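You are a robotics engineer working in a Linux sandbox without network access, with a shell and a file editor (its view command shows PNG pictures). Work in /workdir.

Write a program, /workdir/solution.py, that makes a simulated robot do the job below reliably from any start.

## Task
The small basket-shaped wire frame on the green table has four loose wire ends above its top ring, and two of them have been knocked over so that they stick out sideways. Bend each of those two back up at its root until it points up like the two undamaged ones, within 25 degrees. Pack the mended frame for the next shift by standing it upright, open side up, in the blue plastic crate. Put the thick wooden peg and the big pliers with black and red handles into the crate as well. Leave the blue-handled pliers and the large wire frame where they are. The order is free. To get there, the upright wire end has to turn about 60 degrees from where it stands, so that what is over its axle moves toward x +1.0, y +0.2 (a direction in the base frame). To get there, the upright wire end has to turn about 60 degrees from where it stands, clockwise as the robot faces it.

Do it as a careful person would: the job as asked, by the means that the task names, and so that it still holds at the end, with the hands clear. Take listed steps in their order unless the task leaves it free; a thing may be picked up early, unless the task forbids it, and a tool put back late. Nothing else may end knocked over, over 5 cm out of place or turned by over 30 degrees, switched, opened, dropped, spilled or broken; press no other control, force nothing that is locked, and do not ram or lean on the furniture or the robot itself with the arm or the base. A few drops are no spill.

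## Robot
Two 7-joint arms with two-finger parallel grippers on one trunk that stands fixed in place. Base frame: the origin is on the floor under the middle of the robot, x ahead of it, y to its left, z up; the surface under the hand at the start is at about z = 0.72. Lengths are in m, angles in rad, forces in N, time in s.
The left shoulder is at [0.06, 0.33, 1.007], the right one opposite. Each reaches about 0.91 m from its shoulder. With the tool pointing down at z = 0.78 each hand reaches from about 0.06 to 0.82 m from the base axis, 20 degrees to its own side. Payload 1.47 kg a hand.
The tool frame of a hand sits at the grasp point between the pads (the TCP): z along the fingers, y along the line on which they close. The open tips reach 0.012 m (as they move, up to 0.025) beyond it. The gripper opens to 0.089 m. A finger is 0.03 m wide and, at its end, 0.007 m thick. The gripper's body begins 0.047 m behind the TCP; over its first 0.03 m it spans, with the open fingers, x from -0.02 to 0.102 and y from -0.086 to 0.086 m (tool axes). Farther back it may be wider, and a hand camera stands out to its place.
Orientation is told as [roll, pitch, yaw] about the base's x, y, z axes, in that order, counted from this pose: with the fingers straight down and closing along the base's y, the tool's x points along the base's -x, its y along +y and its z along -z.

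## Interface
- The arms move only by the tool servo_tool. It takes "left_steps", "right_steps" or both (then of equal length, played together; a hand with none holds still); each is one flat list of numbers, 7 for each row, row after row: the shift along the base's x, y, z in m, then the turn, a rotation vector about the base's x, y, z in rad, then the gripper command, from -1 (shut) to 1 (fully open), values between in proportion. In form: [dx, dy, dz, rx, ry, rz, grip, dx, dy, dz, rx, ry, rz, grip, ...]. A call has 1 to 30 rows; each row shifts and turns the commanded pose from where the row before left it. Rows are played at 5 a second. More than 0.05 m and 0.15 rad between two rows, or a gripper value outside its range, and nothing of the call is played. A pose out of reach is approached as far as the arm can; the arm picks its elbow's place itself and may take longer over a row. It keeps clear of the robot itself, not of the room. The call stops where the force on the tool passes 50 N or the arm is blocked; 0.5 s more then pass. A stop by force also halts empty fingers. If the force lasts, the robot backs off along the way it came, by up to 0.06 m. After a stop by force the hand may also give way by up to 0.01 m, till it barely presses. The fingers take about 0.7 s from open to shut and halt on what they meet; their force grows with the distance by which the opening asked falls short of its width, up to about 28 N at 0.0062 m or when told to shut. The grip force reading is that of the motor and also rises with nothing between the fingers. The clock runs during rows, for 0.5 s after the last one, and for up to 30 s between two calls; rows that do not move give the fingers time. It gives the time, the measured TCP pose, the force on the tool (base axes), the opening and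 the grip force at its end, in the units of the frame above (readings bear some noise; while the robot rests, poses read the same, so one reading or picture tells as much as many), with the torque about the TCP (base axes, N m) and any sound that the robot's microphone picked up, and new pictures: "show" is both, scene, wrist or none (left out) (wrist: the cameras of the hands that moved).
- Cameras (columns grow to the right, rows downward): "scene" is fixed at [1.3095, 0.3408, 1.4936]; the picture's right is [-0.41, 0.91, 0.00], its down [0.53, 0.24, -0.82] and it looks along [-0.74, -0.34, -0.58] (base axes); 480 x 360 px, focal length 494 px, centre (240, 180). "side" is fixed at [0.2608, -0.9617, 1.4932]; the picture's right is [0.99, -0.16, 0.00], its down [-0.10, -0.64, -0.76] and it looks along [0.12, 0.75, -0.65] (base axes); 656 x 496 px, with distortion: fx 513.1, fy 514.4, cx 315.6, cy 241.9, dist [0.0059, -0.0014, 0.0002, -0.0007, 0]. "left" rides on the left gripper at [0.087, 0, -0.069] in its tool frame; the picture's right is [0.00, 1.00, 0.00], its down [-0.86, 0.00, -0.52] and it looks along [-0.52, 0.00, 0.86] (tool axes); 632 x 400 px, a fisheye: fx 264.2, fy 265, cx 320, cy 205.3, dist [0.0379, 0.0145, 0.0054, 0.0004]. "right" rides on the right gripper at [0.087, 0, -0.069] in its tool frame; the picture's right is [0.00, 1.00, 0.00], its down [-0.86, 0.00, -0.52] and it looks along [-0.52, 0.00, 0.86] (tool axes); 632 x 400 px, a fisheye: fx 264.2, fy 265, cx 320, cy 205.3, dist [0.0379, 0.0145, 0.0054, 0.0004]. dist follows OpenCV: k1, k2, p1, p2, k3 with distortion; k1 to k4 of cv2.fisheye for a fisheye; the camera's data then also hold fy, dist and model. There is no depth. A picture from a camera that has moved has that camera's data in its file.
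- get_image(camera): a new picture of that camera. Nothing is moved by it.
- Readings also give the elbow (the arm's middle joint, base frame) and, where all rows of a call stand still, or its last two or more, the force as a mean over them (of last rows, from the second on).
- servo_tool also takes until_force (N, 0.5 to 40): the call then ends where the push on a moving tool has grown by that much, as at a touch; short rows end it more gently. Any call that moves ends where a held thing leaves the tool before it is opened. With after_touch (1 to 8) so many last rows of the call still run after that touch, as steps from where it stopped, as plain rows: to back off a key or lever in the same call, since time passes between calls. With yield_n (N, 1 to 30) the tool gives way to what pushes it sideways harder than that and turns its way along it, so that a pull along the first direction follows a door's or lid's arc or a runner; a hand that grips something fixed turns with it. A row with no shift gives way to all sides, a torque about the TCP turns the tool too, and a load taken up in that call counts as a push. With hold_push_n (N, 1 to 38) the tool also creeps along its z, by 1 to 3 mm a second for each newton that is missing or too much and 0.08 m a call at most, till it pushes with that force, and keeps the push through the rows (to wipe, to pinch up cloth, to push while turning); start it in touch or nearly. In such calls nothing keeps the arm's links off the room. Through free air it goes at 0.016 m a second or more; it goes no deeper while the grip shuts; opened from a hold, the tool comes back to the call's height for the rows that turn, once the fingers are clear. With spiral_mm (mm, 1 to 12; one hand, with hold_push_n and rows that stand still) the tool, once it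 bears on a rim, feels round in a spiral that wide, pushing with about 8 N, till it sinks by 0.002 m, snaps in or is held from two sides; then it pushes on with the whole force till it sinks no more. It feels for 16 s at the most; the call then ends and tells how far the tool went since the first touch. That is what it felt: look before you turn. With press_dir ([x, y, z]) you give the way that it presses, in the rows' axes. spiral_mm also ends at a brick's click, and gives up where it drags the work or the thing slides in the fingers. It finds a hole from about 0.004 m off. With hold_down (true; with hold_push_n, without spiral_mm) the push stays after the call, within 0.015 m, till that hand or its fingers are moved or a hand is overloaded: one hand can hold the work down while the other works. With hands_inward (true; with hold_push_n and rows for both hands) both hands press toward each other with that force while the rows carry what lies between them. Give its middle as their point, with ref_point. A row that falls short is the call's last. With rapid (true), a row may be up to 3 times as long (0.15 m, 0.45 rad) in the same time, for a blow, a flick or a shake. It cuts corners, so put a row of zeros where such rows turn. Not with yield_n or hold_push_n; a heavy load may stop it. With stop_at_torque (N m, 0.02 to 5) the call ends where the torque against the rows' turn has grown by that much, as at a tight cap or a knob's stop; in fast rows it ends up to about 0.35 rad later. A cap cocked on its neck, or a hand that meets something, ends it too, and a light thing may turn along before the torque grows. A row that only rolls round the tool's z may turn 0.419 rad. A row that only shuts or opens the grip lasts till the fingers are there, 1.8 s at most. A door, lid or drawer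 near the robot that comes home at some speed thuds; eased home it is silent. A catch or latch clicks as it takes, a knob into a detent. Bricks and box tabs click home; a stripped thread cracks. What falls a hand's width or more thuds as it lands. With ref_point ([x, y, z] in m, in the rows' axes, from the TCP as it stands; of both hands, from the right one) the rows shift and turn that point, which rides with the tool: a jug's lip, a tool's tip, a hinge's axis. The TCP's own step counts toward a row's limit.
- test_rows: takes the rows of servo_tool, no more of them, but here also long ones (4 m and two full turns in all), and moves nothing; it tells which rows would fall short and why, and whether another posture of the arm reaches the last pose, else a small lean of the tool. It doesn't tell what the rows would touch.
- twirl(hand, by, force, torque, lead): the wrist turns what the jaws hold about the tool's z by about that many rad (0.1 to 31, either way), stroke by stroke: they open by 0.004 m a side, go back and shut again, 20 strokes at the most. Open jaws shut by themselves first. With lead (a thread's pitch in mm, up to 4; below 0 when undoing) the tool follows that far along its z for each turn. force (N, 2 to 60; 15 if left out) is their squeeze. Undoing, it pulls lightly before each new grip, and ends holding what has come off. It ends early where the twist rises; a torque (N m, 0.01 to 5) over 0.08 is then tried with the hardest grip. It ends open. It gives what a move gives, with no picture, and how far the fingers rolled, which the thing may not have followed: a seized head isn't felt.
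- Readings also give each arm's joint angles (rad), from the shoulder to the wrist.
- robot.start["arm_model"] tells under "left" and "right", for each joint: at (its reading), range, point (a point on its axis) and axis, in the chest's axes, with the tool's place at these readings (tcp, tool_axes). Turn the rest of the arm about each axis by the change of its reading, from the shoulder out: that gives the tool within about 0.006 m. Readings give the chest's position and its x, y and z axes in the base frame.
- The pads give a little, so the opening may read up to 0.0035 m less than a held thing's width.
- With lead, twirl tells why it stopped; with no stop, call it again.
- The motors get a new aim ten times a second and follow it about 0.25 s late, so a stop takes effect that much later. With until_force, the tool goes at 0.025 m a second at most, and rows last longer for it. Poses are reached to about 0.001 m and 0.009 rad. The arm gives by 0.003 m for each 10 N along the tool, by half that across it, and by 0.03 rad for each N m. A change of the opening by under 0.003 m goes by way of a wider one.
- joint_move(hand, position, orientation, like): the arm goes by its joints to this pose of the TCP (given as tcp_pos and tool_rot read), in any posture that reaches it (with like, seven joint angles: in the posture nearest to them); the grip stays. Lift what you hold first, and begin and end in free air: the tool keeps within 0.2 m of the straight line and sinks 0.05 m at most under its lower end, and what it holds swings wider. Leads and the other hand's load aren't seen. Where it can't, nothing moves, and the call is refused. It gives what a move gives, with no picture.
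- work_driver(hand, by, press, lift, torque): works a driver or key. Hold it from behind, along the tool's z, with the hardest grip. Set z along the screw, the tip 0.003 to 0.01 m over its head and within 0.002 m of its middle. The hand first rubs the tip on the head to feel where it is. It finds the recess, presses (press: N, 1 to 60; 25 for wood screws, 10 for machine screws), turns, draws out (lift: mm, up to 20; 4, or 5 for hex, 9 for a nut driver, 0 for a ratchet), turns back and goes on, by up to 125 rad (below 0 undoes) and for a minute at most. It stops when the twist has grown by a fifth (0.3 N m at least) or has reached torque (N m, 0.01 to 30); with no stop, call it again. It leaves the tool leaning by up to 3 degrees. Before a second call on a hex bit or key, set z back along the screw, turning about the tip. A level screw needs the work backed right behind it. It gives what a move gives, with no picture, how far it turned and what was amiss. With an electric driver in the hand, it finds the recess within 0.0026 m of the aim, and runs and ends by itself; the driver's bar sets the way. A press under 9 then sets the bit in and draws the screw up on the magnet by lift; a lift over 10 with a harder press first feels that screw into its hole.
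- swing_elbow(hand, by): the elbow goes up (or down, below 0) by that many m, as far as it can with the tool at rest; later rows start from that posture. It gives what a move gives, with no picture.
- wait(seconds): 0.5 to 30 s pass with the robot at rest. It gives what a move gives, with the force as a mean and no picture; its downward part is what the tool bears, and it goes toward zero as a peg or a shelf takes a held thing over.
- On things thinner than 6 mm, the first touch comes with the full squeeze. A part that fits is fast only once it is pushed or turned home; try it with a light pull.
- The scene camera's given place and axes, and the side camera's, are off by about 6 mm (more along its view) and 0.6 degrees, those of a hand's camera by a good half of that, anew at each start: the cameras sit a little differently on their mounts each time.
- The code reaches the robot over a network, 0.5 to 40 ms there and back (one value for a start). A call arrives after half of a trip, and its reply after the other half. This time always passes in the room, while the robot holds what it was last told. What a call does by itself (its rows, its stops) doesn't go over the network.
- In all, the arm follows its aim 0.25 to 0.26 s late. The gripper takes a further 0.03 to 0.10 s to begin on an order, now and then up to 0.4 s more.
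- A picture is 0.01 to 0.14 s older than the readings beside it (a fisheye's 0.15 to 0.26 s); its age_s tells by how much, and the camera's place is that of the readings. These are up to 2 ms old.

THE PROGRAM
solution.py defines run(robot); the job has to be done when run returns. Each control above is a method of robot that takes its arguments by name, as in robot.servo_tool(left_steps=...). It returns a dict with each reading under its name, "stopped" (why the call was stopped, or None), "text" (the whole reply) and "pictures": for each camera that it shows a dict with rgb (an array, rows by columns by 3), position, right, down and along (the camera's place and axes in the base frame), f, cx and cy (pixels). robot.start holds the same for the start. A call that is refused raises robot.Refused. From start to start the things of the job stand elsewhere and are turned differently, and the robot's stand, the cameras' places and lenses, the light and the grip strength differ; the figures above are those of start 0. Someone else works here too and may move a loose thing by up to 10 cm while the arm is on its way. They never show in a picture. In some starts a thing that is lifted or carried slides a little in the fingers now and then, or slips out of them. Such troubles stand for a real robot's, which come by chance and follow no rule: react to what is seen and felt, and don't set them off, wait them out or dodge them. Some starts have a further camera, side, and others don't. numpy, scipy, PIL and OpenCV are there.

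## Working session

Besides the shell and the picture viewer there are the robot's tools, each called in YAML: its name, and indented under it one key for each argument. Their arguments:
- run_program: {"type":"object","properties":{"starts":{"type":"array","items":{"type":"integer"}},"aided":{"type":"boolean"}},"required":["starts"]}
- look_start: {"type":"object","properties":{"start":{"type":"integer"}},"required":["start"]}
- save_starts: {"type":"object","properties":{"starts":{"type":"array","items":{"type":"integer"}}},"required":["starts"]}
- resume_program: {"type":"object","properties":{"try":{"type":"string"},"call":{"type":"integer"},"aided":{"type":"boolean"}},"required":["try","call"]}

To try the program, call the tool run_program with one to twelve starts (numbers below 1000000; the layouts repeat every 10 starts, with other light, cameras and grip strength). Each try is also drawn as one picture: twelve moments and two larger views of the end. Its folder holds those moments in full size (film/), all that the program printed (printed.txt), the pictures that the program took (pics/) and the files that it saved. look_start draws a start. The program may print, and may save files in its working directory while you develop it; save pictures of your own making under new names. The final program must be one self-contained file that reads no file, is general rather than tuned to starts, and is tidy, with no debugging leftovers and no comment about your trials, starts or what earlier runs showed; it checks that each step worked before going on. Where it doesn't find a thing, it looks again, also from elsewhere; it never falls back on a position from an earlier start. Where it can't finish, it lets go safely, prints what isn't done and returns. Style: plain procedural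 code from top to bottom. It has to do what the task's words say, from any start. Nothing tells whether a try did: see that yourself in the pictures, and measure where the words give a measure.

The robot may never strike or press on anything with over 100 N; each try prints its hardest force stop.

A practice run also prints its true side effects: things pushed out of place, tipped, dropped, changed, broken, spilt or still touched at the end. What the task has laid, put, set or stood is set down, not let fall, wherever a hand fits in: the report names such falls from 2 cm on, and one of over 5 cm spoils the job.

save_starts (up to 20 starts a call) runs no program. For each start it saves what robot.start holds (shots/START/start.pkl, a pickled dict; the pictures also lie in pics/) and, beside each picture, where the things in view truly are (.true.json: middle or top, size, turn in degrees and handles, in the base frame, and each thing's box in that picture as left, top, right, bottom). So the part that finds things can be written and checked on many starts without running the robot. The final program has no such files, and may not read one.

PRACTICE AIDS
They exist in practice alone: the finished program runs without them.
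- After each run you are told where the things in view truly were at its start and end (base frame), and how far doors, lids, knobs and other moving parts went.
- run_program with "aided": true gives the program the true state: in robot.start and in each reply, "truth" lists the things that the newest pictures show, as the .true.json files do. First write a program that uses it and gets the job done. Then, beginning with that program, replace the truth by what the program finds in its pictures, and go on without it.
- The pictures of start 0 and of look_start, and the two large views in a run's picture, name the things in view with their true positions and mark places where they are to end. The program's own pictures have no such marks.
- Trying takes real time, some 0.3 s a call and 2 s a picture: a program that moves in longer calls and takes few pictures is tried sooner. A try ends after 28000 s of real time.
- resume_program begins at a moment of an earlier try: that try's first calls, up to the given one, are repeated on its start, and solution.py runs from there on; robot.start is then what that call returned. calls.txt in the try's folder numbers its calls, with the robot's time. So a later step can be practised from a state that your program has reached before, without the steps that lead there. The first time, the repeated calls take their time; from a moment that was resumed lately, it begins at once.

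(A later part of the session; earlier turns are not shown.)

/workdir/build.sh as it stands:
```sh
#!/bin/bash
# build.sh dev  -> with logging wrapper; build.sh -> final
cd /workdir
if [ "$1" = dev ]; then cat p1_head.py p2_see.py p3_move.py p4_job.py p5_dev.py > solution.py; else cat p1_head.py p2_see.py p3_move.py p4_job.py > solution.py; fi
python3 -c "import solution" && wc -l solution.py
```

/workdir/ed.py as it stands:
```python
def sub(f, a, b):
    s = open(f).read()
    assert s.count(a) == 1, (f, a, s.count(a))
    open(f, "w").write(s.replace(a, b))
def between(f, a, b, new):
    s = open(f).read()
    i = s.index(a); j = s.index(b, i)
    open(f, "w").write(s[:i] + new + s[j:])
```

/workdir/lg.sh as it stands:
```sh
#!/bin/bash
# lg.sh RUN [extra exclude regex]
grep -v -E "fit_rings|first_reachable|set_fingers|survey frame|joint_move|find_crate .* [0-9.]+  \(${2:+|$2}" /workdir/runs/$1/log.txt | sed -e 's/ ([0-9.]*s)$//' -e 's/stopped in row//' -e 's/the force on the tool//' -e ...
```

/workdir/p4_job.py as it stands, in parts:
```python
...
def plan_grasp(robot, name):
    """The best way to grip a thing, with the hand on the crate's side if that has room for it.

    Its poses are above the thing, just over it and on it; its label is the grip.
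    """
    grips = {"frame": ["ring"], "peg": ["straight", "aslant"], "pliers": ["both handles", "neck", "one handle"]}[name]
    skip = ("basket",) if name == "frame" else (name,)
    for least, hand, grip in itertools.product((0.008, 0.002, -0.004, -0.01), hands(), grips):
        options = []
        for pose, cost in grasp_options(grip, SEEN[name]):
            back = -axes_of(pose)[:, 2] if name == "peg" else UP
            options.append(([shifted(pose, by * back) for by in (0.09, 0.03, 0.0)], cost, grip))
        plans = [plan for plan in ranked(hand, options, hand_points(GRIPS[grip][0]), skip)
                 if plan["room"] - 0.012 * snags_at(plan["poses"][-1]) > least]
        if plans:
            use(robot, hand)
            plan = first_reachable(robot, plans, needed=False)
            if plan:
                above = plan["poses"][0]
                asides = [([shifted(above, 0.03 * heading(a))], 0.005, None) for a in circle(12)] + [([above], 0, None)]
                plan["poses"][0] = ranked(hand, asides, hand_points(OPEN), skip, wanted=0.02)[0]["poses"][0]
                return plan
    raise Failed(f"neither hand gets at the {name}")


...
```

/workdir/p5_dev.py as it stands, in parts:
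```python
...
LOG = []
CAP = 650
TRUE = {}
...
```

```bash
cd /workdir && python3 - <<'E'
from ed import *
sub('p4_job.py',"(0.008, 0.002, -0.004, -0.01)","(0.008, 0.002, -0.005)")
sub('p5_dev.py',"CAP = 650","CAP = 1100")
E
python3 t15.py 0 5 9 | cut -c1-250; ./build.sh dev
```

```text
L0 | peg l str 0.117 > C[-0.13 -0.04] r0.009 zmax 0.24 turn 1.8 1s | pli r one 0.008 > [ 0.43 -0.26] r0.067 zmax 0.04 turn 0.0 0s | pli l bot 0.052 > C[-0.05 -0.01] r0.012 zmax 0.24 turn 0.1 0s
   spots 12 1s | fra l rin 0.012 > [ 0.57 -0.2 ] r0.081 zmax 0.04 turn 0.7 0s
   | fra l rin 0.009 > C[ 0.07 -0.  ] r0.022 zmax 0.22 turn 0.1 0s
L5 | peg l str 0.085 > C[-0.13 -0.04] r0.009 zmax 0.24 turn 1.7 1s | pli r one 0.023 > [ 0.43 -0.24] r0.052 zmax 0.04 turn 2.8 0s | pli l bot 0.065 > C[-0.05 -0.01] r0.012 zmax 0.24 turn 2.7 1s
   spots 12 2s | fra l rin 0.014 > [ 0.57 -0.18] r0.088 zmax 0.04 turn 0.7 0s
   | fra l rin 0.009 > C[ 0.07 -0.  ] r0.022 zmax 0.22 turn 0.0 0s
L9 | pli r one 0.027 > [ 0.41 -0.22] r0.066 zmax 0.04 turn 0.0 0s | pli l bot 0.060 > C[-0.06  0.01] r0.014 zmax 0.24 turn 0.0 1s
   spots 12 1s | fra l rin 0.012 > [ 0.51 -0.16] r0.042 zmax 0.04 turn 0.3 0s
   | fra l rin 0.009 > C[ 0.07 -0.  ] r0.025 zmax 0.22 turn 0.7 0s | peg r asl 0.030 > [ 0.51 -0.14] r0.153 zmax 0.04 turn 0.0 0s | peg l str 0.083 > C[-0.13  0.04] r0.009 zmax 0.24 turn 1.6 1s
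1404 solution.py
```

run_program:
  starts: [6,11,12,13,15,16,17,18,19,30]

```text
start 6: the program ran to its end; ended at 443 s after 300 calls; force stops 0; side effects: none; picture: runs/023_start6/film.png
truly, at the start (base frame, m): small started wire frame middle [0.54, 0.05, 0.77], turned 180.0 degrees; crate top [0.581, 0.359, 0.733], turned 180.0 degrees; thick wooden mandrel middle [0.571, -0.105, 0.78], turned 142.0 degrees; combination pliers middle [0.315, -0.305, 0.728], turned -89.0 degrees; raised wire end tip middle [0.514, -0.393, 0.987], turned to -0.0 degrees (shut 0.0, open 178.0); raised wire end middle middle [0.495, -0.408, 0.977], turned to 0.0 degrees (shut 0.0, open 178.0)
truly, at the end (base frame, m): small started wire frame middle [0.651, 0.349, 0.784], turned -149.0 degrees; crate top [0.581, 0.359, 0.733], turned 180.0 degrees; thick wooden mandrel middle [0.451, 0.324, 0.793], turned 100.0 degrees; combination pliers middle [0.514, 0.342, 0.741], turned -90.0 degrees; raised wire end middle [0.48, -0.417, 0.966], turned to -0.0 degrees (shut 0.0, open 178.0); raised wire end middle middle [0.495, -0.408, 0.977], turned to 0.0 degrees (shut 0.0, open 178.0); raised wire end tip middle [0.514, -0.393, 0.987], turned to -0.0 degrees (shut 0.0, open 178.0); upright wire end tip middle [0.588, 0.412, 0.899], turned to 0.0 degrees (shut 0.0, open 178.0); straight wire end tip middle [0.493, -0.298, 0.869], turned to -0.0 degrees (shut 0.0, open 178.0); straight wire end middle middle [0.499, -0.304, 0.86], turned to -0.0 degrees (shut 0.0, open 178.0); upright wire end middle middle [0.59, 0.41, 0.868], turned to 0.1 degrees (shut 0.0, open 178.0); short hooked wire end middle middle [0.682, -0.46, 0.988], turned to 0.0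 degrees (shut 0.0, open 178.0); long cut length of wire middle [0.27, 0.445, 0.721]; short hooked wire end tip middle [0.693, -0.461, 0.997], turned to -0.0 degrees (shut 0.0, open 178.0); middle cut length of wire middle [0.339, 0.43, 0.721]; large wire frame middle [0.606, -0.466, 0.87], turned 180.0 degrees
truly, parts that move: raised wire end tip turns from 0 (shut) to 178 (open) degrees: -0 at the start, -0 to -0 on the way, -0 at the end; raised wire end middle turns from 0 (shut) to 178 (open) degrees: 0 at the start, 0 to 0 on the way, 0 at the end; pliers handle turns from 0 (shut) to 32 (open) degrees: 6 at the start, -0 to 6 on the way, -0 at the end; raised wire end turns from 0 (shut) to 178 (open) degrees: -0 at the start, -0 to -0 on the way, -0 at the end; short hooked wire end middle turns from 0 (shut) to 178 (open) degrees: 0 at the start, 0 to 0 on the way, 0 at the end; short hooked wire end tip turns from 0 (shut) to 178 (open) degrees: -0 at the start, -0 to -0 on the way, -0 at the end; upright wire end turns from 0 (shut) to 178 (open) degrees: -60 at the start, -60 to 0.5 on the way, 0.5 at the end; upright wire end middle turns from 0 (shut) to 178 (open) degrees: 0 at the start, 0 to 0 on the way, 0 at the end
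Trouble: the pliers slipped out of the fingers
Trouble: the pliers slipped out of the fingers
Trouble: the peg slipped out of the fingers

start 11: the program ran to its end; ended at 1100 s after 681 calls; force stops 0; side effects: none; picture: runs/023_start11/film.png
truly, at the start (base frame, m): small started wire frame middle [0.64, 0.05, 0.77], turned 180.0 degrees; crate top [0.681, 0.359, 0.733], turned 180.0 degrees; thick wooden mandrel middle [0.737, -0.137, 0.78], turned -18.0 degrees; combination pliers middle [0.397, -0.518, 0.728], turned 86.0 degrees
truly, at the end (base frame, m): upright wire end middle [0.688, 0.289, 0.84], turned to -17.3 degrees (shut 0.0, open 178.0); small started wire frame middle [0.752, 0.352, 0.784], turned -149.0 degrees; crate top [0.681, 0.359, 0.733], turned 180.0 degrees; thick wooden mandrel middle [0.543, 0.378, 0.793], turned 8.0 degrees; combination pliers middle [0.631, 0.376, 0.742], turned 88.0 degrees; upright wire end tip middle [0.68, 0.425, 0.897], turned to 0.0 degrees (shut 0.0, open 178.0); upright wire end tip middle [0.675, 0.277, 0.886], turned to 1.1 degrees (shut 0.0, open 178.0); upright wire end middle middle [0.686, 0.419, 0.867], turned to 0.0 degrees (shut 0.0, open 178.0); upright wire end middle middle [0.683, 0.284, 0.86], turned to -0.2 degrees (shut 0.0, open 178.0); plastic crate middle [0.681, 0.358, 0.806], turned 180.0 degrees; pliers handle middle [0.605, 0.363, 0.741], turned to 0.0 degrees (shut 0.0, open 32.0); raised wire end middle [0.58, -0.417, 0.966], turned to -0.0 degrees (shut 0.0, open 178.0); middle cut length of wire middle [0.439, 0.43, 0.721]; raised wire end middle middle [0.595, -0.408, 0.977], turned to 0.0 degrees (shut 0.0, open 178.0); short cut length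 of wire middle [0.404, 0.41, 0.721]; raised wire end tip middle [0.614, -0.393, 0.987], turned to -0.0 degrees (shut 0.0, open 178.0)
truly, parts that move: pliers handle turns from 0 (shut) to 32 (open) degrees: 1 at the start, -0 to 12.1 on the way, 0 at the end; pliers handle turns from 0 (shut) to 32 (open) degrees: 1 at the start, 1 to 1 on the way, 1 at the end; pliers handle turns from 0 (shut) to 32 (open) degrees: 6 at the start, 6 to 6 on the way, 6 at the end; raised wire end middle turns from 0 (shut) to 178 (open) degrees: 0 at the start, 0 to 0 on the way, 0 at the end; raised wire end tip turns from 0 (shut) to 178 (open) degrees: -0 at the start, -0 to -0 on the way, -0 at the end; upright wire end middle turns from 0 (shut) to 178 (open) degrees: 0 at the start, 0 to 0 on the way, 0 at the end; upright wire end tip turns from 0 (shut) to 178 (open) degrees: -0 at the start, -0 to 1.1 on the way, -0 at the end; upright wire end middle turns from 0 (shut) to 178 (open) degrees: -0 at the start, -0 to -0 on the way, -0 at the end
Trouble: the picture does not show the pliers between the fingers
Trouble: the pliers slipped out of the fingers
Trouble: the fingers missed the pliers
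Trouble: the pliers slipped out of the fingers
Trouble: the peg slipped out of the fingers
time cap

start 12: the program ran to its end; ended at 1100 s after 653 calls; force stops 0; side effects: none; picture: runs/023_start12/film.png
truly, at the start (base frame, m): small started wire frame middle [0.59, 0.0, 0.77], turned 180.0 degrees; crate top [0.631, 0.309, 0.733], turned 180.0 degrees; thick wooden mandrel middle [0.625, -0.155, 0.78], turned -143.0 degrees; combination pliers middle [0.364, -0.282, 0.728], turned -82.0 degrees; raised wire end tip middle [0.564, -0.443, 0.987], turned to -0.0 degrees (shut 0.0, open 178.0); raised wire end middle middle [0.545, -0.458, 0.977], turned to 0.0 degrees (shut 0.0, open 178.0); small blue pliers middle [0.369, 0.05, 0.727], turned -85.0 degrees; pliers handle middle [0.393, 0.062, 0.726], turned to 6.0 degrees (shut 0.0, open 32.0)
truly, at the end (base frame, m): small started wire frame middle [0.568, -0.152, 0.77], turned -150.0 degrees; crate top [0.631, 0.309, 0.733], turned 180.0 degrees; thick wooden mandrel middle [0.499, 0.279, 0.793], turned 98.0 degrees; combination pliers middle [0.56, 0.295, 0.741], turned -92.0 degrees; upright wire end tip middle [0.473, -0.054, 0.864], turned to -0.0 degrees (shut 0.0, open 178.0); upright wire end middle middle [0.49, -0.072, 0.843], turned to 0.4 degrees (shut 0.0, open 178.0); upright wire end tip middle [0.633, -0.09, 0.882], turned to -0.0 degrees (shut 0.0, open 178.0); upright wire end middle middle [0.631, -0.091, 0.852], turned to 0.0 degrees (shut 0.0, open 178.0); pliers handle middle [0.393, 0.062, 0.726], turned to 6.0 degrees (shut 0.0, open 32.0); upright wire end tip middle [0.476, -0.24, 0.859], turned to 0.0 degrees (shut 0.0, open 178.0);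 small blue pliers middle [0.369, 0.05, 0.727], turned -85.0 degrees; upright wire end tip middle [0.63, -0.217, 0.879], turned to -0.0 degrees (shut 0.0, open 178.0); long piece of binding wire middle [0.742, 0.104, 0.721]; pliers handle middle [0.585, 0.308, 0.741], turned to -0.0 degrees (shut 0.0, open 32.0); plastic crate middle [0.631, 0.309, 0.806], turned 180.0 degrees; steel parts dish middle [0.38, 0.73, 0.741], turned 180.0 degrees
truly, parts that move: raised wire end tip turns from 0 (shut) to 178 (open) degrees: -0 at the start, -0 to -0 on the way, -0 at the end; raised wire end middle turns from 0 (shut) to 178 (open) degrees: 0 at the start, 0 to 0 on the way, 0 at the end; pliers handle turns from 0 (shut) to 32 (open) degrees: 6 at the start, -0 to 6 on the way, 6 at the end; raised wire end turns from 0 (shut) to 178 (open) degrees: -0 at the start, -0 to -0 on the way, -0 at the end; short hooked wire end middle turns from 0 (shut) to 178 (open) degrees: 0 at the start, 0 to 0 on the way, 0 at the end; upright wire end tip turns from 0 (shut) to 178 (open) degrees: -0 at the start, -0 to -0 on the way, -0 at the end; upright wire end middle turns from 0 (shut) to 178 (open) degrees: 0 at the start, 0 to 0.3 on the way, 0.2 at the end; upright wire end tip turns from 0 (shut) to 178 (open) degrees: -0 at the start, -0 to -0 on the way, -0 at the end
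time cap

start 13: the program ran to its end; ended at 487 s after 316 calls; force stops 0; side effects: none; picture: runs/023_start13/film.png
truly, at the start (base frame, m): small started wire frame middle [0.54, 0.0, 0.77], turned 180.0 degrees; crate top [0.581, 0.309, 0.733], turned 180.0 degrees; thick wooden mandrel middle [0.574, -0.229, 0.78], turned 136.0 degrees; combination pliers middle [0.298, -0.547, 0.728], turned -63.0 degrees; raised wire end tip middle [0.514, -0.443, 0.987], turned to -0.0 degrees (shut 0.0, open 178.0); raised wire end middle middle [0.495, -0.458, 0.977], turned to 0.0 degrees (shut 0.0, open 178.0)
truly, at the end (base frame, m): small started wire frame middle [0.653, 0.316, 0.784], turned 121.0 degrees; crate top [0.581, 0.309, 0.733], turned 180.0 degrees; thick wooden mandrel middle [0.453, 0.326, 0.793], turned 16.0 degrees; combination pliers middle [0.515, 0.294, 0.741], turned -90.0 degrees; raised wire end middle [0.48, -0.467, 0.966], turned to -0.0 degrees (shut 0.0, open 178.0); raised wire end middle middle [0.495, -0.458, 0.977], turned to 0.0 degrees (shut 0.0, open 178.0); raised wire end tip middle [0.514, -0.443, 0.987], turned to -0.0 degrees (shut 0.0, open 178.0); straight wire end tip middle [0.493, -0.348, 0.869], turned to -0.0 degrees (shut 0.0, open 178.0); upright wire end tip middle [0.584, 0.386, 0.889], turned to 0.0 degrees (shut 0.0, open 178.0); short hooked wire end middle middle [0.682, -0.51, 0.988], turned to 0.0 degrees (shut 0.0, open 178.0); short hooked wire end tip middle [0.693, -0.511, 0.997], turned to -0.0 degrees (shut 0.0, open 178.0); large wire frame middle [0.606, -0.516, 0.87], turned 180.0 degrees; wire S-hook middle [0.41, 0.62, 0.722], turned -55.0 degrees; steel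 parts dish middle [0.33, 0.73, 0.741], turned 180.0 degrees; long cut length of wire middle [0.27, 0.395, 0.721]; middle cut length of wire middle [0.339, 0.38, 0.721]
truly, parts that move: raised wire end tip turns from 0 (shut) to 178 (open) degrees: -0 at the start, -0 to -0 on the way, -0 at the end; raised wire end middle turns from 0 (shut) to 178 (open) degrees: 0 at the start, 0 to 0 on the way, 0 at the end; pliers handle turns from 0 (shut) to 32 (open) degrees: 1 at the start, -0 to 6 on the way, -0 at the end; pliers handle turns from 0 (shut) to 32 (open) degrees: 1 at the start, 1 to 1 on the way, 1 at the end; pliers handle turns from 0 (shut) to 32 (open) degrees: 6 at the start, 6 to 6 on the way, 6 at the end; raised wire end turns from 0 (shut) to 178 (open) degrees: -0 at the start, -0 to -0 on the way, -0 at the end; short hooked wire end middle turns from 0 (shut) to 178 (open) degrees: 0 at the start, 0 to 0 on the way, 0 at the end; short hooked wire end tip turns from 0 (shut) to 178 (open) degrees: -0 at the start, -0 to -0 on the way, -0 at the end

start 15: the program ran to its end; ended at 504 s after 280 calls; force stops 0; side effects: none; picture: runs/023_start15/film.png
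truly, at the start (base frame, m): small started wire frame middle [0.66, -0.125, 0.77], turned 164.0 degrees; crate top [0.711, 0.233, 0.733], turned 173.0 degrees; thick wooden mandrel middle [0.415, -0.231, 0.78], turned -4.0 degrees; combination pliers middle [0.394, -0.611, 0.728], turned -94.0 degrees
truly, at the end (base frame, m): small started wire frame middle [0.78, 0.226, 0.784], turned -154.0 degrees; crate top [0.712, 0.233, 0.733], turned 173.0 degrees; thick wooden mandrel middle [0.585, 0.285, 0.793], turned 139.0 degrees; combination pliers middle [0.67, 0.246, 0.742], turned 85.0 degrees; raised wire end middle [0.58, -0.516, 0.966], turned to -0.0 degrees (shut 0.0, open 178.0); raised wire end middle middle [0.595, -0.508, 0.977], turned to 0.0 degrees (shut 0.0, open 178.0); raised wire end tip middle [0.615, -0.493, 0.987], turned to -0.0 degrees (shut 0.0, open 178.0); steel parts dish middle [0.43, 0.68, 0.741], turned 180.0 degrees
truly, parts that move: raised wire end middle turns from 0 (shut) to 178 (open) degrees: 0 at the start, 0 to 0 on the way, 0 at the end; raised wire end tip turns from 0 (shut) to 178 (open) degrees: -0 at the start, -0 to -0 on the way, -0 at the end; pliers handle turns from 0 (shut) to 32 (open) degrees: 1 at the start, 0 to 6 on the way, 0 at the end; pliers handle turns from 0 (shut) to 32 (open) degrees: 6 at the start, 6 to 6 on the way, 6 at the end; pliers handle turns from 0 (shut) to 32 (open) degrees: 1 at the start, 1 to 1 on the way, 1 at the end; raised wire end turns from 0 (shut) to 178 (open) degrees: -0 at the start, -0 to -0 on the way, -0 at the end; short hooked wire end middle turns from 0 (shut) to 178 (open) degrees: 0 at the start, 0 to 0 on the way, 0 at the end; upright wire end tip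 turns from 0 (shut) to 178 (open) degrees: -0 at the start, -0 to 0.1 on the way, 0.1 at the end

start 16: the program ran to its end; ended at 399 s after 257 calls; force stops 0; side effects: none; picture: runs/023_start16/film.png
truly, at the start (base frame, m): small started wire frame middle [0.54, 0.05, 0.77], turned 180.0 degrees; crate top [0.581, 0.359, 0.733], turned 180.0 degrees; thick wooden mandrel middle [0.571, -0.105, 0.78], turned 142.0 degrees; combination pliers middle [0.315, -0.305, 0.728], turned -89.0 degrees; raised wire end tip middle [0.514, -0.393, 0.987], turned to -0.0 degrees (shut 0.0, open 178.0); raised wire end middle middle [0.495, -0.408, 0.977], turned to 0.0 degrees (shut 0.0, open 178.0); pliers handle middle [0.343, 0.112, 0.726], turned to 6.0 degrees (shut 0.0, open 32.0); small blue pliers middle [0.319, 0.1, 0.727], turned -85.0 degrees
truly, at the end (base frame, m): small started wire frame middle [0.655, 0.366, 0.784], turned -149.0 degrees; crate top [0.581, 0.359, 0.733], turned 180.0 degrees; thick wooden mandrel middle [0.451, 0.317, 0.793], turned 142.0 degrees; combination pliers middle [0.514, 0.343, 0.741], turned -92.0 degrees; raised wire end middle [0.48, -0.417, 0.966], turned to -0.0 degrees (shut 0.0, open 178.0); raised wire end middle middle [0.495, -0.408, 0.977], turned to 0.0 degrees (shut 0.0, open 178.0); raised wire end tip middle [0.514, -0.393, 0.987], turned to -0.0 degrees (shut 0.0, open 178.0); upright wire end tip middle [0.597, 0.423, 0.899], turned to -0.0 degrees (shut 0.0, open 178.0); straight wire end tip middle [0.493, -0.298, 0.869], turned to -0.0 degrees (shut 0.0, open 178.0); upright wire end middle middle [0.596, 0.425, 0.868], turned to 0.1 degrees (shut 0.0, open 178.0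); straight wire end middle middle [0.499, -0.304, 0.86], turned to -0.0 degrees (shut 0.0, open 178.0); short hooked wire end middle middle [0.682, -0.46, 0.988], turned to 0.0 degrees (shut 0.0, open 178.0); long cut length of wire middle [0.27, 0.445, 0.721]; middle cut length of wire middle [0.339, 0.43, 0.721]; short hooked wire end tip middle [0.693, -0.461, 0.997], turned to -0.0 degrees (shut 0.0, open 178.0); large wire frame middle [0.606, -0.466, 0.87], turned 180.0 degrees
truly, parts that move: raised wire end tip turns from 0 (shut) to 178 (open) degrees: -0 at the start, -0 to -0 on the way, -0 at the end; raised wire end middle turns from 0 (shut) to 178 (open) degrees: 0 at the start, 0 to 0 on the way, 0 at the end; pliers handle turns from 0 (shut) to 32 (open) degrees: 6 at the start, -0 to 6 on the way, -0 at the end; raised wire end turns from 0 (shut) to 178 (open) degrees: -0 at the start, -0 to -0 on the way, -0 at the end; short hooked wire end middle turns from 0 (shut) to 178 (open) degrees: 0 at the start, 0 to 0 on the way, 0 at the end; short hooked wire end tip turns from 0 (shut) to 178 (open) degrees: -0 at the start, -0 to -0 on the way, -0 at the end; upright wire end turns from 0 (shut) to 178 (open) degrees: -60 at the start, -60 to 7.1 on the way, 7.1 at the end; upright wire end middle turns from 0 (shut) to 178 (open) degrees: 0 at the start, 0 to 0 on the way, 0 at the end

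start 17: the program ran to its end; ended at 544 s after 316 calls; force stops 0; side effects: none; picture: runs/023_start17/film.png
truly, at the start (base frame, m): small started wire frame middle [0.567, -0.018, 0.77], turned 172.0 degrees; crate top [0.631, 0.309, 0.733], turned 180.0 degrees; thick wooden mandrel middle [0.664, -0.195, 0.78], turned 72.0 degrees; combination pliers middle [0.346, -0.542, 0.728], turned -81.0 degrees; raised wire end tip middle [0.564, -0.443, 0.987], turned to -0.0 degrees (shut 0.0, open 178.0); raised wire end middle middle [0.545, -0.458, 0.977], turned to 0.0 degrees (shut 0.0, open 178.0); small blue pliers middle [0.369, 0.05, 0.727], turned -85.0 degrees; pliers handle middle [0.393, 0.062, 0.726], turned to 6.0 degrees (shut 0.0, open 32.0)
truly, at the end (base frame, m): small started wire frame middle [0.695, 0.313, 0.784], turned 120.0 degrees; crate top [0.624, 0.309, 0.733], turned 180.0 degrees; thick wooden mandrel middle [0.504, 0.268, 0.793], turned 42.0 degrees; combination pliers middle [0.557, 0.292, 0.741], turned -90.0 degrees; raised wire end middle [0.53, -0.467, 0.966], turned to -0.0 degrees (shut 0.0, open 178.0); raised wire end middle middle [0.545, -0.458, 0.977], turned to 0.0 degrees (shut 0.0, open 178.0); raised wire end tip middle [0.564, -0.443, 0.987], turned to -0.0 degrees (shut 0.0, open 178.0); straight wire end tip middle [0.543, -0.348, 0.869], turned to -0.0 degrees (shut 0.0, open 178.0); long cut length of wire middle [0.32, 0.395, 0.721]; wire S-hook middle [0.46, 0.62, 0.722], turned -55.0 degrees; upright wire end tip middle [0.631, 0.38, 0.89], turned to 0.1 degrees (shut 0.0, open 178.0); middle cut length of wire middle [0.389, 0.38, 0.721]; short cut length of wire middle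 [0.354, 0.36, 0.721]
truly, parts that move: raised wire end tip turns from 0 (shut) to 178 (open) degrees: -0 at the start, -0 to -0 on the way, -0 at the end; raised wire end middle turns from 0 (shut) to 178 (open) degrees: 0 at the start, 0 to 0 on the way, 0 at the end; pliers handle turns from 0 (shut) to 32 (open) degrees: 6 at the start, -0 to 6 on the way, -0 at the end; pliers handle turns from 0 (shut) to 32 (open) degrees: 1 at the start, 1 to 1 on the way, 1 at the end; pliers handle turns from 0 (shut) to 32 (open) degrees: 6 at the start, 6 to 6 on the way, 6 at the end; raised wire end turns from 0 (shut) to 178 (open) degrees: -0 at the start, -0 to -0 on the way, -0 at the end; short hooked wire end middle turns from 0 (shut) to 178 (open) degrees: 0 at the start, 0 to 0 on the way, 0 at the end; upright wire end tip turns from 0 (shut) to 178 (open) degrees: -0 at the start, -0 to -0 on the way, -0 at the end

start 18: the program ran to its end; ended at 476 s after 288 calls; force stops 0; side effects: none; picture: runs/023_start18/film.png
truly, at the start (base frame, m): small started wire frame middle [0.54, 0.0, 0.77], turned 180.0 degrees; crate top [0.581, 0.309, 0.733], turned 180.0 degrees; thick wooden mandrel middle [0.31, -0.09, 0.78], turned 34.0 degrees; combination pliers middle [0.294, -0.616, 0.728], turned -122.0 degrees; raised wire end tip middle [0.514, -0.443, 0.987], turned to -0.0 degrees (shut 0.0, open 178.0); raised wire end middle middle [0.495, -0.458, 0.977], turned to 0.0 degrees (shut 0.0, open 178.0)
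truly, at the end (base frame, m): small started wire frame middle [0.653, 0.309, 0.784], turned -55.0 degrees; crate top [0.581, 0.309, 0.733], turned 180.0 degrees; thick wooden mandrel middle [0.452, 0.275, 0.793], turned 35.0 degrees; combination pliers middle [0.515, 0.292, 0.741], turned -89.0 degrees; raised wire end middle [0.48, -0.467, 0.966], turned to -0.0 degrees (shut 0.0, open 178.0); raised wire end middle middle [0.495, -0.458, 0.977], turned to 0.0 degrees (shut 0.0, open 178.0); raised wire end tip middle [0.514, -0.443, 0.987], turned to -0.0 degrees (shut 0.0, open 178.0); short hooked wire end middle middle [0.682, -0.51, 0.988], turned to 0.0 degrees (shut 0.0, open 178.0); upright wire end tip middle [0.586, 0.368, 0.896], turned to -0.0 degrees (shut 0.0, open 178.0); short hooked wire end tip middle [0.693, -0.511, 0.997], turned to -0.0 degrees (shut 0.0, open 178.0); large wire frame middle [0.606, -0.516, 0.87], turned 180.0 degrees; wire S-hook middle [0.41, 0.62, 0.722], turned -55.0 degrees; steel parts dish middle [0.33, 0.73, 0.741], turned 180.0 degrees; upright wire end middle middle [0.588, 0.367, 0.866], turned to 0.0 degrees (shut 0.0, open 178.0); long cut length of wire middle [0.27, 0.395, 0.721]; middle cut length of wire middle [0.339, 0.38, 0.721]
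truly, parts that move: raised wire end tip turns from 0 (shut) to 178 (open) degrees: -0 at the start, -0 to -0 on the way, -0 at the end; raised wire end middle turns from 0 (shut) to 178 (open) degrees: 0 at the start, 0 to 0 on the way, 0 at the end; pliers handle turns from 0 (shut) to 32 (open) degrees: 1 at the start, -0 to 6 on the way, -0 at the end; short hooked wire end middle turns from 0 (shut) to 178 (open) degrees: 0 at the start, 0 to 0 on the way, 0 at the end; pliers handle turns from 0 (shut) to 32 (open) degrees: 1 at the start, 1 to 1 on the way, 1 at the end; pliers handle turns from 0 (shut) to 32 (open) degrees: 6 at the start, 6 to 6 on the way, 6 at the end; raised wire end turns from 0 (shut) to 178 (open) degrees: -0 at the start, -0 to -0 on the way, -0 at the end; short hooked wire end tip turns from 0 (shut) to 178 (open) degrees: -0 at the start, -0 to -0 on the way, -0 at the end

start 19: the program ran to its end; ended at 505 s after 291 calls; force stops 0; side effects: none; picture: runs/023_start19/film.png
truly, at the start (base frame, m): small started wire frame middle [0.59, 0.0, 0.77], turned 180.0 degrees; crate top [0.631, 0.309, 0.733], turned 180.0 degrees; thick wooden mandrel middle [0.656, -0.262, 0.78], turned -155.0 degrees; combination pliers middle [0.365, -0.469, 0.728], turned 92.0 degrees; raised wire end tip middle [0.564, -0.443, 0.987], turned to -0.0 degrees (shut 0.0, open 178.0); raised wire end middle middle [0.545, -0.458, 0.977], turned to 0.0 degrees (shut 0.0, open 178.0); small blue pliers middle [0.369, 0.05, 0.727], turned -85.0 degrees; pliers handle middle [0.393, 0.062, 0.726], turned to 6.0 degrees (shut 0.0, open 32.0)
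truly, at the end (base frame, m): small started wire frame middle [0.703, 0.309, 0.784], turned -148.0 degrees; crate top [0.631, 0.309, 0.733], turned 180.0 degrees; thick wooden mandrel middle [0.504, 0.264, 0.793], turned -63.0 degrees; combination pliers middle [0.582, 0.321, 0.742], turned 91.0 degrees; raised wire end middle [0.53, -0.467, 0.966], turned to -0.0 degrees (shut 0.0, open 178.0); raised wire end middle middle [0.545, -0.458, 0.977], turned to 0.0 degrees (shut 0.0, open 178.0); raised wire end tip middle [0.564, -0.443, 0.987], turned to -0.0 degrees (shut 0.0, open 178.0); straight wire end tip middle [0.543, -0.348, 0.869], turned to -0.0 degrees (shut 0.0, open 178.0); steel parts dish middle [0.38, 0.73, 0.741], turned 180.0 degrees; long cut length of wire middle [0.32, 0.395, 0.721]; wire S-hook middle [0.46, 0.62, 0.722], turned -55.0 degrees; middle cut length of wire middle [0.389, 0.38, 0.721]; upright wire end tip middle [0.639, 0.37, 0.9], turned to 0.0 degrees (shut 0.0, open 178.0); short cut length of wire middle [0.354, 0.36, 0.721]
truly, parts that move: raised wire end tip turns from 0 (shut) to 178 (open) degrees: -0 at the start, -0 to -0 on the way, -0 at the end; raised wire end middle turns from 0 (shut) to 178 (open) degrees: 0 at the start, 0 to 0 on the way, 0 at the end; pliers handle turns from 0 (shut) to 32 (open) degrees: 6 at the start, 0 to 6 on the way, 0 at the end; pliers handle turns from 0 (shut) to 32 (open) degrees: 1 at the start, 1 to 1 on the way, 1 at the end; pliers handle turns from 0 (shut) to 32 (open) degrees: 6 at the start, 6 to 6 on the way, 6 at the end; raised wire end turns from 0 (shut) to 178 (open) degrees: -0 at the start, -0 to -0 on the way, -0 at the end; short hooked wire end middle turns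 from 0 (shut) to 178 (open) degrees: 0 at the start, 0 to 0 on the way, 0 at the end; upright wire end tip turns from 0 (shut) to 178 (open) degrees: -0 at the start, -0 to -0 on the way, -0 at the end

start 30: the program ran to its end; ended at 481 s after 281 calls; force stops 0; side effects: none; picture: runs/023_start30/film.png
truly, at the start (base frame, m): small started wire frame middle [0.64, -0.05, 0.77], turned 180.0 degrees; crate top [0.681, 0.259, 0.733], turned 180.0 degrees; thick wooden mandrel middle [0.37, -0.233, 0.78], turned 87.0 degrees; combination pliers middle [0.423, -0.469, 0.728], turned -98.0 degrees; small blue pliers middle [0.419, 0.0, 0.727], turned -85.0 degrees
truly, at the end (base frame, m): small started wire frame middle [0.752, 0.257, 0.784], turned -147.0 degrees; crate top [0.681, 0.259, 0.733], turned 180.0 degrees; thick wooden mandrel middle [0.581, 0.225, 0.766], turned -65.0 degrees; combination pliers middle [0.63, 0.268, 0.742], turned 91.0 degrees; raised wire end middle [0.58, -0.517, 0.966], turned to -0.0 degrees (shut 0.0, open 178.0); raised wire end middle middle [0.595, -0.508, 0.977], turned to 0.0 degrees (shut 0.0, open 178.0); raised wire end tip middle [0.614, -0.493, 0.987], turned to -0.0 degrees (shut 0.0, open 178.0); steel parts dish middle [0.43, 0.68, 0.741], turned 180.0 degrees; wire S-hook middle [0.51, 0.57, 0.722], turned -55.0 degrees
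truly, parts that move: pliers handle turns from 0 (shut) to 32 (open) degrees: 1 at the start, -0 to 6 on the way, 0 at the end; pliers handle turns from 0 (shut) to 32 (open) degrees: 6 at the start, 6 to 6 on the way, 6 at the end; pliers handle turns from 0 (shut) to 32 (open) degrees: 1 at the start, 1 to 1 on the way, 1 at the end; raised wire end turns from 0 (shut) to 178 (open) degrees: -0 at the start, -0 to -0 on the way, -0 at the end; raised wire end middle turns from 0 (shut) to 178 (open) degrees: 0 at the start, 0 to 0 on the way, 0 at the end; raised wire end tip turns from 0 (shut) to 178 (open) degrees: -0 at the start, -0 to -0 on the way, -0 at the end; upright wire end tip turns from 0 (shut) to 178 (open) degrees: -0 at the start, -0 to 0.1 on the way, 0 at the end; upright wire end middle turns from 0 (shut) to 178 (open) degrees: 0 at the start, -0.1 to 0 on the way, 0 at the end
Trouble: the pliers slipped out of the fingers
Trouble: the peg slipped out of the fingers
```

```bash
cd /workdir; W=150 ./lg.sh 023_start12 "confirm|carry|plan_grasp" | sed -n '9,45p'
```

```text
[106] #58 put left w 0.0889 gf 0.1 F [0.2, 0.3, -0.8] M [0.01, -0.01, 0.03]
[108] #62 locate pliers [0.571 0.295 0.733] yaw 268 sc 0.90 spread 0
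[119] #70 locate frame [0.59 0. 0.72] yaw 13 sc 0.94 leans [ 4 67 65 4] sure 0.30
[119] #70 bending_spots 12 [(array([ 0.45, -0.18, 0.72]), (0.34906585039886595), (0.021887762814504837))]
[135] #81 pick frame left w 0.0046 gf 19.1 F [0.2, 0.4, -0.8] M [0.04, 0.04, 0.03]
[141] call 86 23 (left hand): touch [0.3712, -0.1636, 0.8056] {F: [0.0, -0.3, -1.0] g: 19.4}
[151] #90 put left w 0.0889 gf 0.0 F [0.9, -0.5, 0.5] M [0.01, -0.02, 0.0]
[165] #99 locate frame [ 0.455 -0.178 ] yaw 34 sc 0.93 leans [ 4 64 66 4] sure 0.44
[189] #114 bend 2
[202] #123 locate frame [ 0.465 -0.17 ] yaw 33 sc 0.92 leans [ 4 63 62 4] sure 0.48
[226] #137 bend 1
[249] #149 locate frame [ 0.473 -0.177 ] yaw 33 sc 0.93 leans [ 4 59 65 4] sure 0.47
[274] #164 bend 2
[287] #173 locate frame [ 0.485 -0.168 ] yaw 33 sc 0.92 leans [ 4 60 63 4] sure 0.37
[312] #188 bend 2
[325] #197 locate frame [ 0.498 -0.16 ] yaw 32 sc 0.93 leans [ 8 60 57 5] sure 0.51
[349] #211 bend 1
[369] #223 locate frame [ 0.505 -0.17 ] yaw 32 sc 0.92 leans [ 8 58 58 5] sure 0.36
[388] #236 bend 2
[401] #245 locate frame [ 0.514 -0.165 ] yaw 31 sc 0.95 leans [ 5 59 46 5] sure 0.43
[428] #261 bend 1
[449] #273 locate frame [ 0.519 -0.171 ] yaw 31 sc 0.91 leans [ 4 58 47 5] sure 0.21
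[476] #289 bend 1
[504] #303 locate frame [ 0.523 -0.182 ] yaw 28 sc 0.95 leans [ 4 57 47 3] sure 0.34
[531] #319 bend 1
[552] #331 locate frame [ 0.527 -0.192 ] yaw 24 sc 0.94 leans [ 4 56 46 3] sure 0.13
[581] #347 bend 1
[613] #365 locate frame [ 0.532 -0.205 ] yaw 22 sc 0.96 leans [ 4 55 46 5] sure 0.30
[639] #381 bend 1
[668] #397 locate frame [ 0.536 -0.213 ] yaw 21 sc 0.96 leans [ 5 54 47 5] sure 0.23
[694] #413 bend 1
[720] #429 locate frame [ 0.54 -0.224 ] yaw 20 sc 0.93 leans [ 4 52 46 -9] sure 0.16
[748] #446 bend 1
[768] #458 locate frame [ 0.546 -0.234 ] yaw 20 sc 0.93 leans [ 4 50 47 -30] sure 0.20
[783] #469 pick frame left w 0.0046 gf 19.2 F [-0.7, -0.3, -0.7] M [0.03, 0.07, -0.02]
[796] #475 find_crate [0.63 0.307] 0.99 check
[803] call 477 24 (left hand): touch [0.6149, 0.3074, 0.8184] {F: [-0.6, 0.9, -0.9] g: 19.2}
```

```bash
cd /workdir && W=140 ./lg.sh 023_start11 "confirm|carry|find_crate|put [lr]" | sed -n '4,75p'
```

```text
[67] #46 locate pliers [ 0.382 -0.515 ] yaw 85 sc 0.88 spread 1
[67] #47 plan_grasp right both handles [ 0.38 -0.53 0.74 -4.8 0. 0. ] room 0.015
[88] #57 pliers_shown 0.11
[88] pick FAILED the picture does not show the pliers between the fingers
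[99] #67 locate pliers [ 0.384 -0.602 ] yaw 21 sc 0.80 spread 12
[99] #68 plan_grasp right neck [ 0.4 -0.59 0.74 -5.92 0. 0. ] room 0.042
[112] #76 pliers_shown 0.98
[117] #79 pick pliers nothing held
[120] #83 locate pliers [ 0.387 -0.602 ] yaw 22 sc 0.80 spread 0
[120] #84 plan_grasp right both handles [ 0.37 -0.61 0.74 -5.89 0. 0. ] room 0.079
[132] #92 pliers_shown 0.99
[136] #94 pick pliers right w 0.0617 gf 19.2 F [-0.3, -1.0, -2.7] M [0.0, 0.05, 0.02]
[159] call 100 9 (right hand): the held thing left the tool; the commanded pose is no [0.511, -0.1343, 0.9448] {F: [-0.5, -0.3, -1.1] g: 15.
[161] put FAILED the pliers slipped out of the fingers
[177] #112 locate pliers [ 0.423 -0.113 ] yaw 334 sc 0.86 spread 32
[177] #113 plan_grasp left neck [ 0.44 -0.12 0.74 -0.45 0. 0. ] room 0.050
[193] #121 pliers_shown 0.99
[193] call 122 2 (left hand): the held thing left the tool; the commanded pose is now [0.4448, -0.1124, 0.7439] {F: [-0.5, -0.6, -0.3], 'lef
[194] pick FAILED the fingers missed the pliers
[201] #128 locate pliers [ 0.426 -0.103 ] yaw 334 sc 0.86 spread 14
[201] #129 plan_grasp left neck [ 0.44 -0.11 0.74 -0.45 0. 0. ] room 0.039
[212] #137 pliers_shown 0.97
[218] #140 pick pliers nothing held
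[220] #144 locate pliers [ 0.429 -0.101 ] yaw 334 sc 0.87 spread 0
[220] #145 plan_grasp left both handles [ 0.41 -0.09 0.74 -0.46 0. 0. ] room 0.036
[232] #153 pliers_shown 0.99
[236] #155 pick pliers left w 0.0618 gf 18.9 F [0.0, 0.4, -3.7] M [-0.01, 0.04, 0.02]
[236] call 157 15 (left hand): the held thing left the tool; the commanded pose is no [0.4539, -0.1273, 0.779] {F: [0.0, 0.1, 0.3] g: 16.5}
[240] put FAILED the pliers slipped out of the fingers
[246] #164 locate pliers [ 0.453 -0.113 ] yaw 7 sc 0.89 spread 0
[246] #165 plan_grasp left both handles [ 0.43 -0.12 0.74 0.12 0. 0. ] room 0.057
[259] #173 pliers_shown 0.99
[264] #175 pick pliers left w 0.0614 gf 19.7 F [-0.4, 0.1, -3.7] M [-0.03, 0.02, -0.01]
[284] call 183 23 (left hand): touch [0.6201, 0.3516, 0.7547] {F: [0.6, 0.0, -3.1] g: 19.7}
[296] #191 locate pliers [0.618 0.371 0.733] yaw 88 sc 0.86 spread 0
[309] #199 locate frame [0.64 0.05 0.72] yaw 14 sc 0.94 leans [ 4 64 65 4] sure 0.43
[309] #199 bending_spots 12 [(array([0.61, 0. , 0.72]), (0.6981317007977319), (0.008201329871743804))]
[309] #200 plan_grasp left ring [ 0.6 -0.02 0.81 2.6 0.12 -0.07] room 0.012
[328] #211 pick frame left w 0.0042 gf 17.5 F [-0.5, 0.0, -0.5] M [-0.09, 0.05, 0.01]
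[332] call 215 25 (left hand): touch [0.4513, -0.1451, 0.8051] {F: [0.6, -0.7, 0.8] g: 17.1}
[357] #228 locate frame [ 0.53 -0.115 ] yaw 61 sc 0.92 leans [64 65 4 4] sure 0.31
[383] #243 bend 1
[407] #255 locate frame [ 0.549 -0.125 ] yaw 62 sc 0.91 leans [63 62 4 4] sure 0.45
[423] #268 bend 0
[440] #279 locate frame [ 0.546 -0.13 ] yaw 63 sc 0.97 leans [15 63 4 4] sure 0.47
[467] #295 bend 1
[489] #307 locate frame [ 0.562 -0.137 ] yaw 63 sc 0.91 leans [16 63 4 4] sure 0.42
[518] #324 bend 1
[552] #345 locate frame [ 0.591 -0.153 ] yaw 64 sc 0.99 leans [15 61 4 4] sure 0.26
[579] #362 bend 1
[615] #383 locate frame [ 0.603 -0.161 ] yaw 64 sc 0.99 leans [16 56 3 3] sure 0.25
[644] #400 bend 1
[688] #421 locate frame [ 0.615 -0.166 ] yaw 64 sc 0.93 leans [16 43 4 4] sure 0.14
[716] #438 bend 1
[739] #451 locate frame [ 0.622 -0.172 ] yaw 63 sc 0.92 leans [16 28 4 1] sure 0.20
[768] #468 bend 1
[795] #483 locate frame [ 0.636 -0.174 ] yaw 63 sc 0.94 leans [16 26 5 -8] sure 0.11
[810] #496 bend 1
[822] #506 locate frame [ 0.638 -0.174 ] yaw 63 sc 0.93 leans [15 25 4 4] sure 0.18
[837] #519 bend 1
[853] #531 locate frame [ 0.644 -0.182 ] yaw 62 sc 0.92 leans [14 25 4 0] sure 0.46
[869] #545 bend 1
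[885] #557 locate frame [ 0.65 -0.187 ] yaw 61 sc 0.91 leans [15 22 4 1] sure 0.33
[901] #571 bend 1
[917] #583 locate frame [ 0.654 -0.191 ] yaw 60 sc 0.93 leans [15 21 4 4] sure 0.41
[934] #594 locate frame [ 0.654 -0.191 ] yaw 60 sc 0.93 leans [15 21 4 4] sure 0.25
[940] #596 plan_grasp left ring [ 0.63 -0.11 0.81 3.4 -0.13 -0.04] room 0.003
[960] #606 pick frame left w 0.0047 gf 18.3 F [-0.4, -0.3, -1.6] M [0.08, 0.01, 0.0]
[980] call 614 24 (left hand): touch [0.6667, 0.3565, 0.8155] {F: [0.3, 0.7, 0.2] g: 16.8}
[999] #626 locate frame [0.752 0.352 0.733] yaw 44 sc 0.86 leans [ 4 6 23 4] sure 0.13
[1008] #632 locate peg [ 0.735 -0.131 ] yaw 0 sc 0.90 standing
[1014] #636 plan_grasp left aslant [ 0.73 -0.13 0.81 2.62 -0.26 -0.45] room 0.067
```

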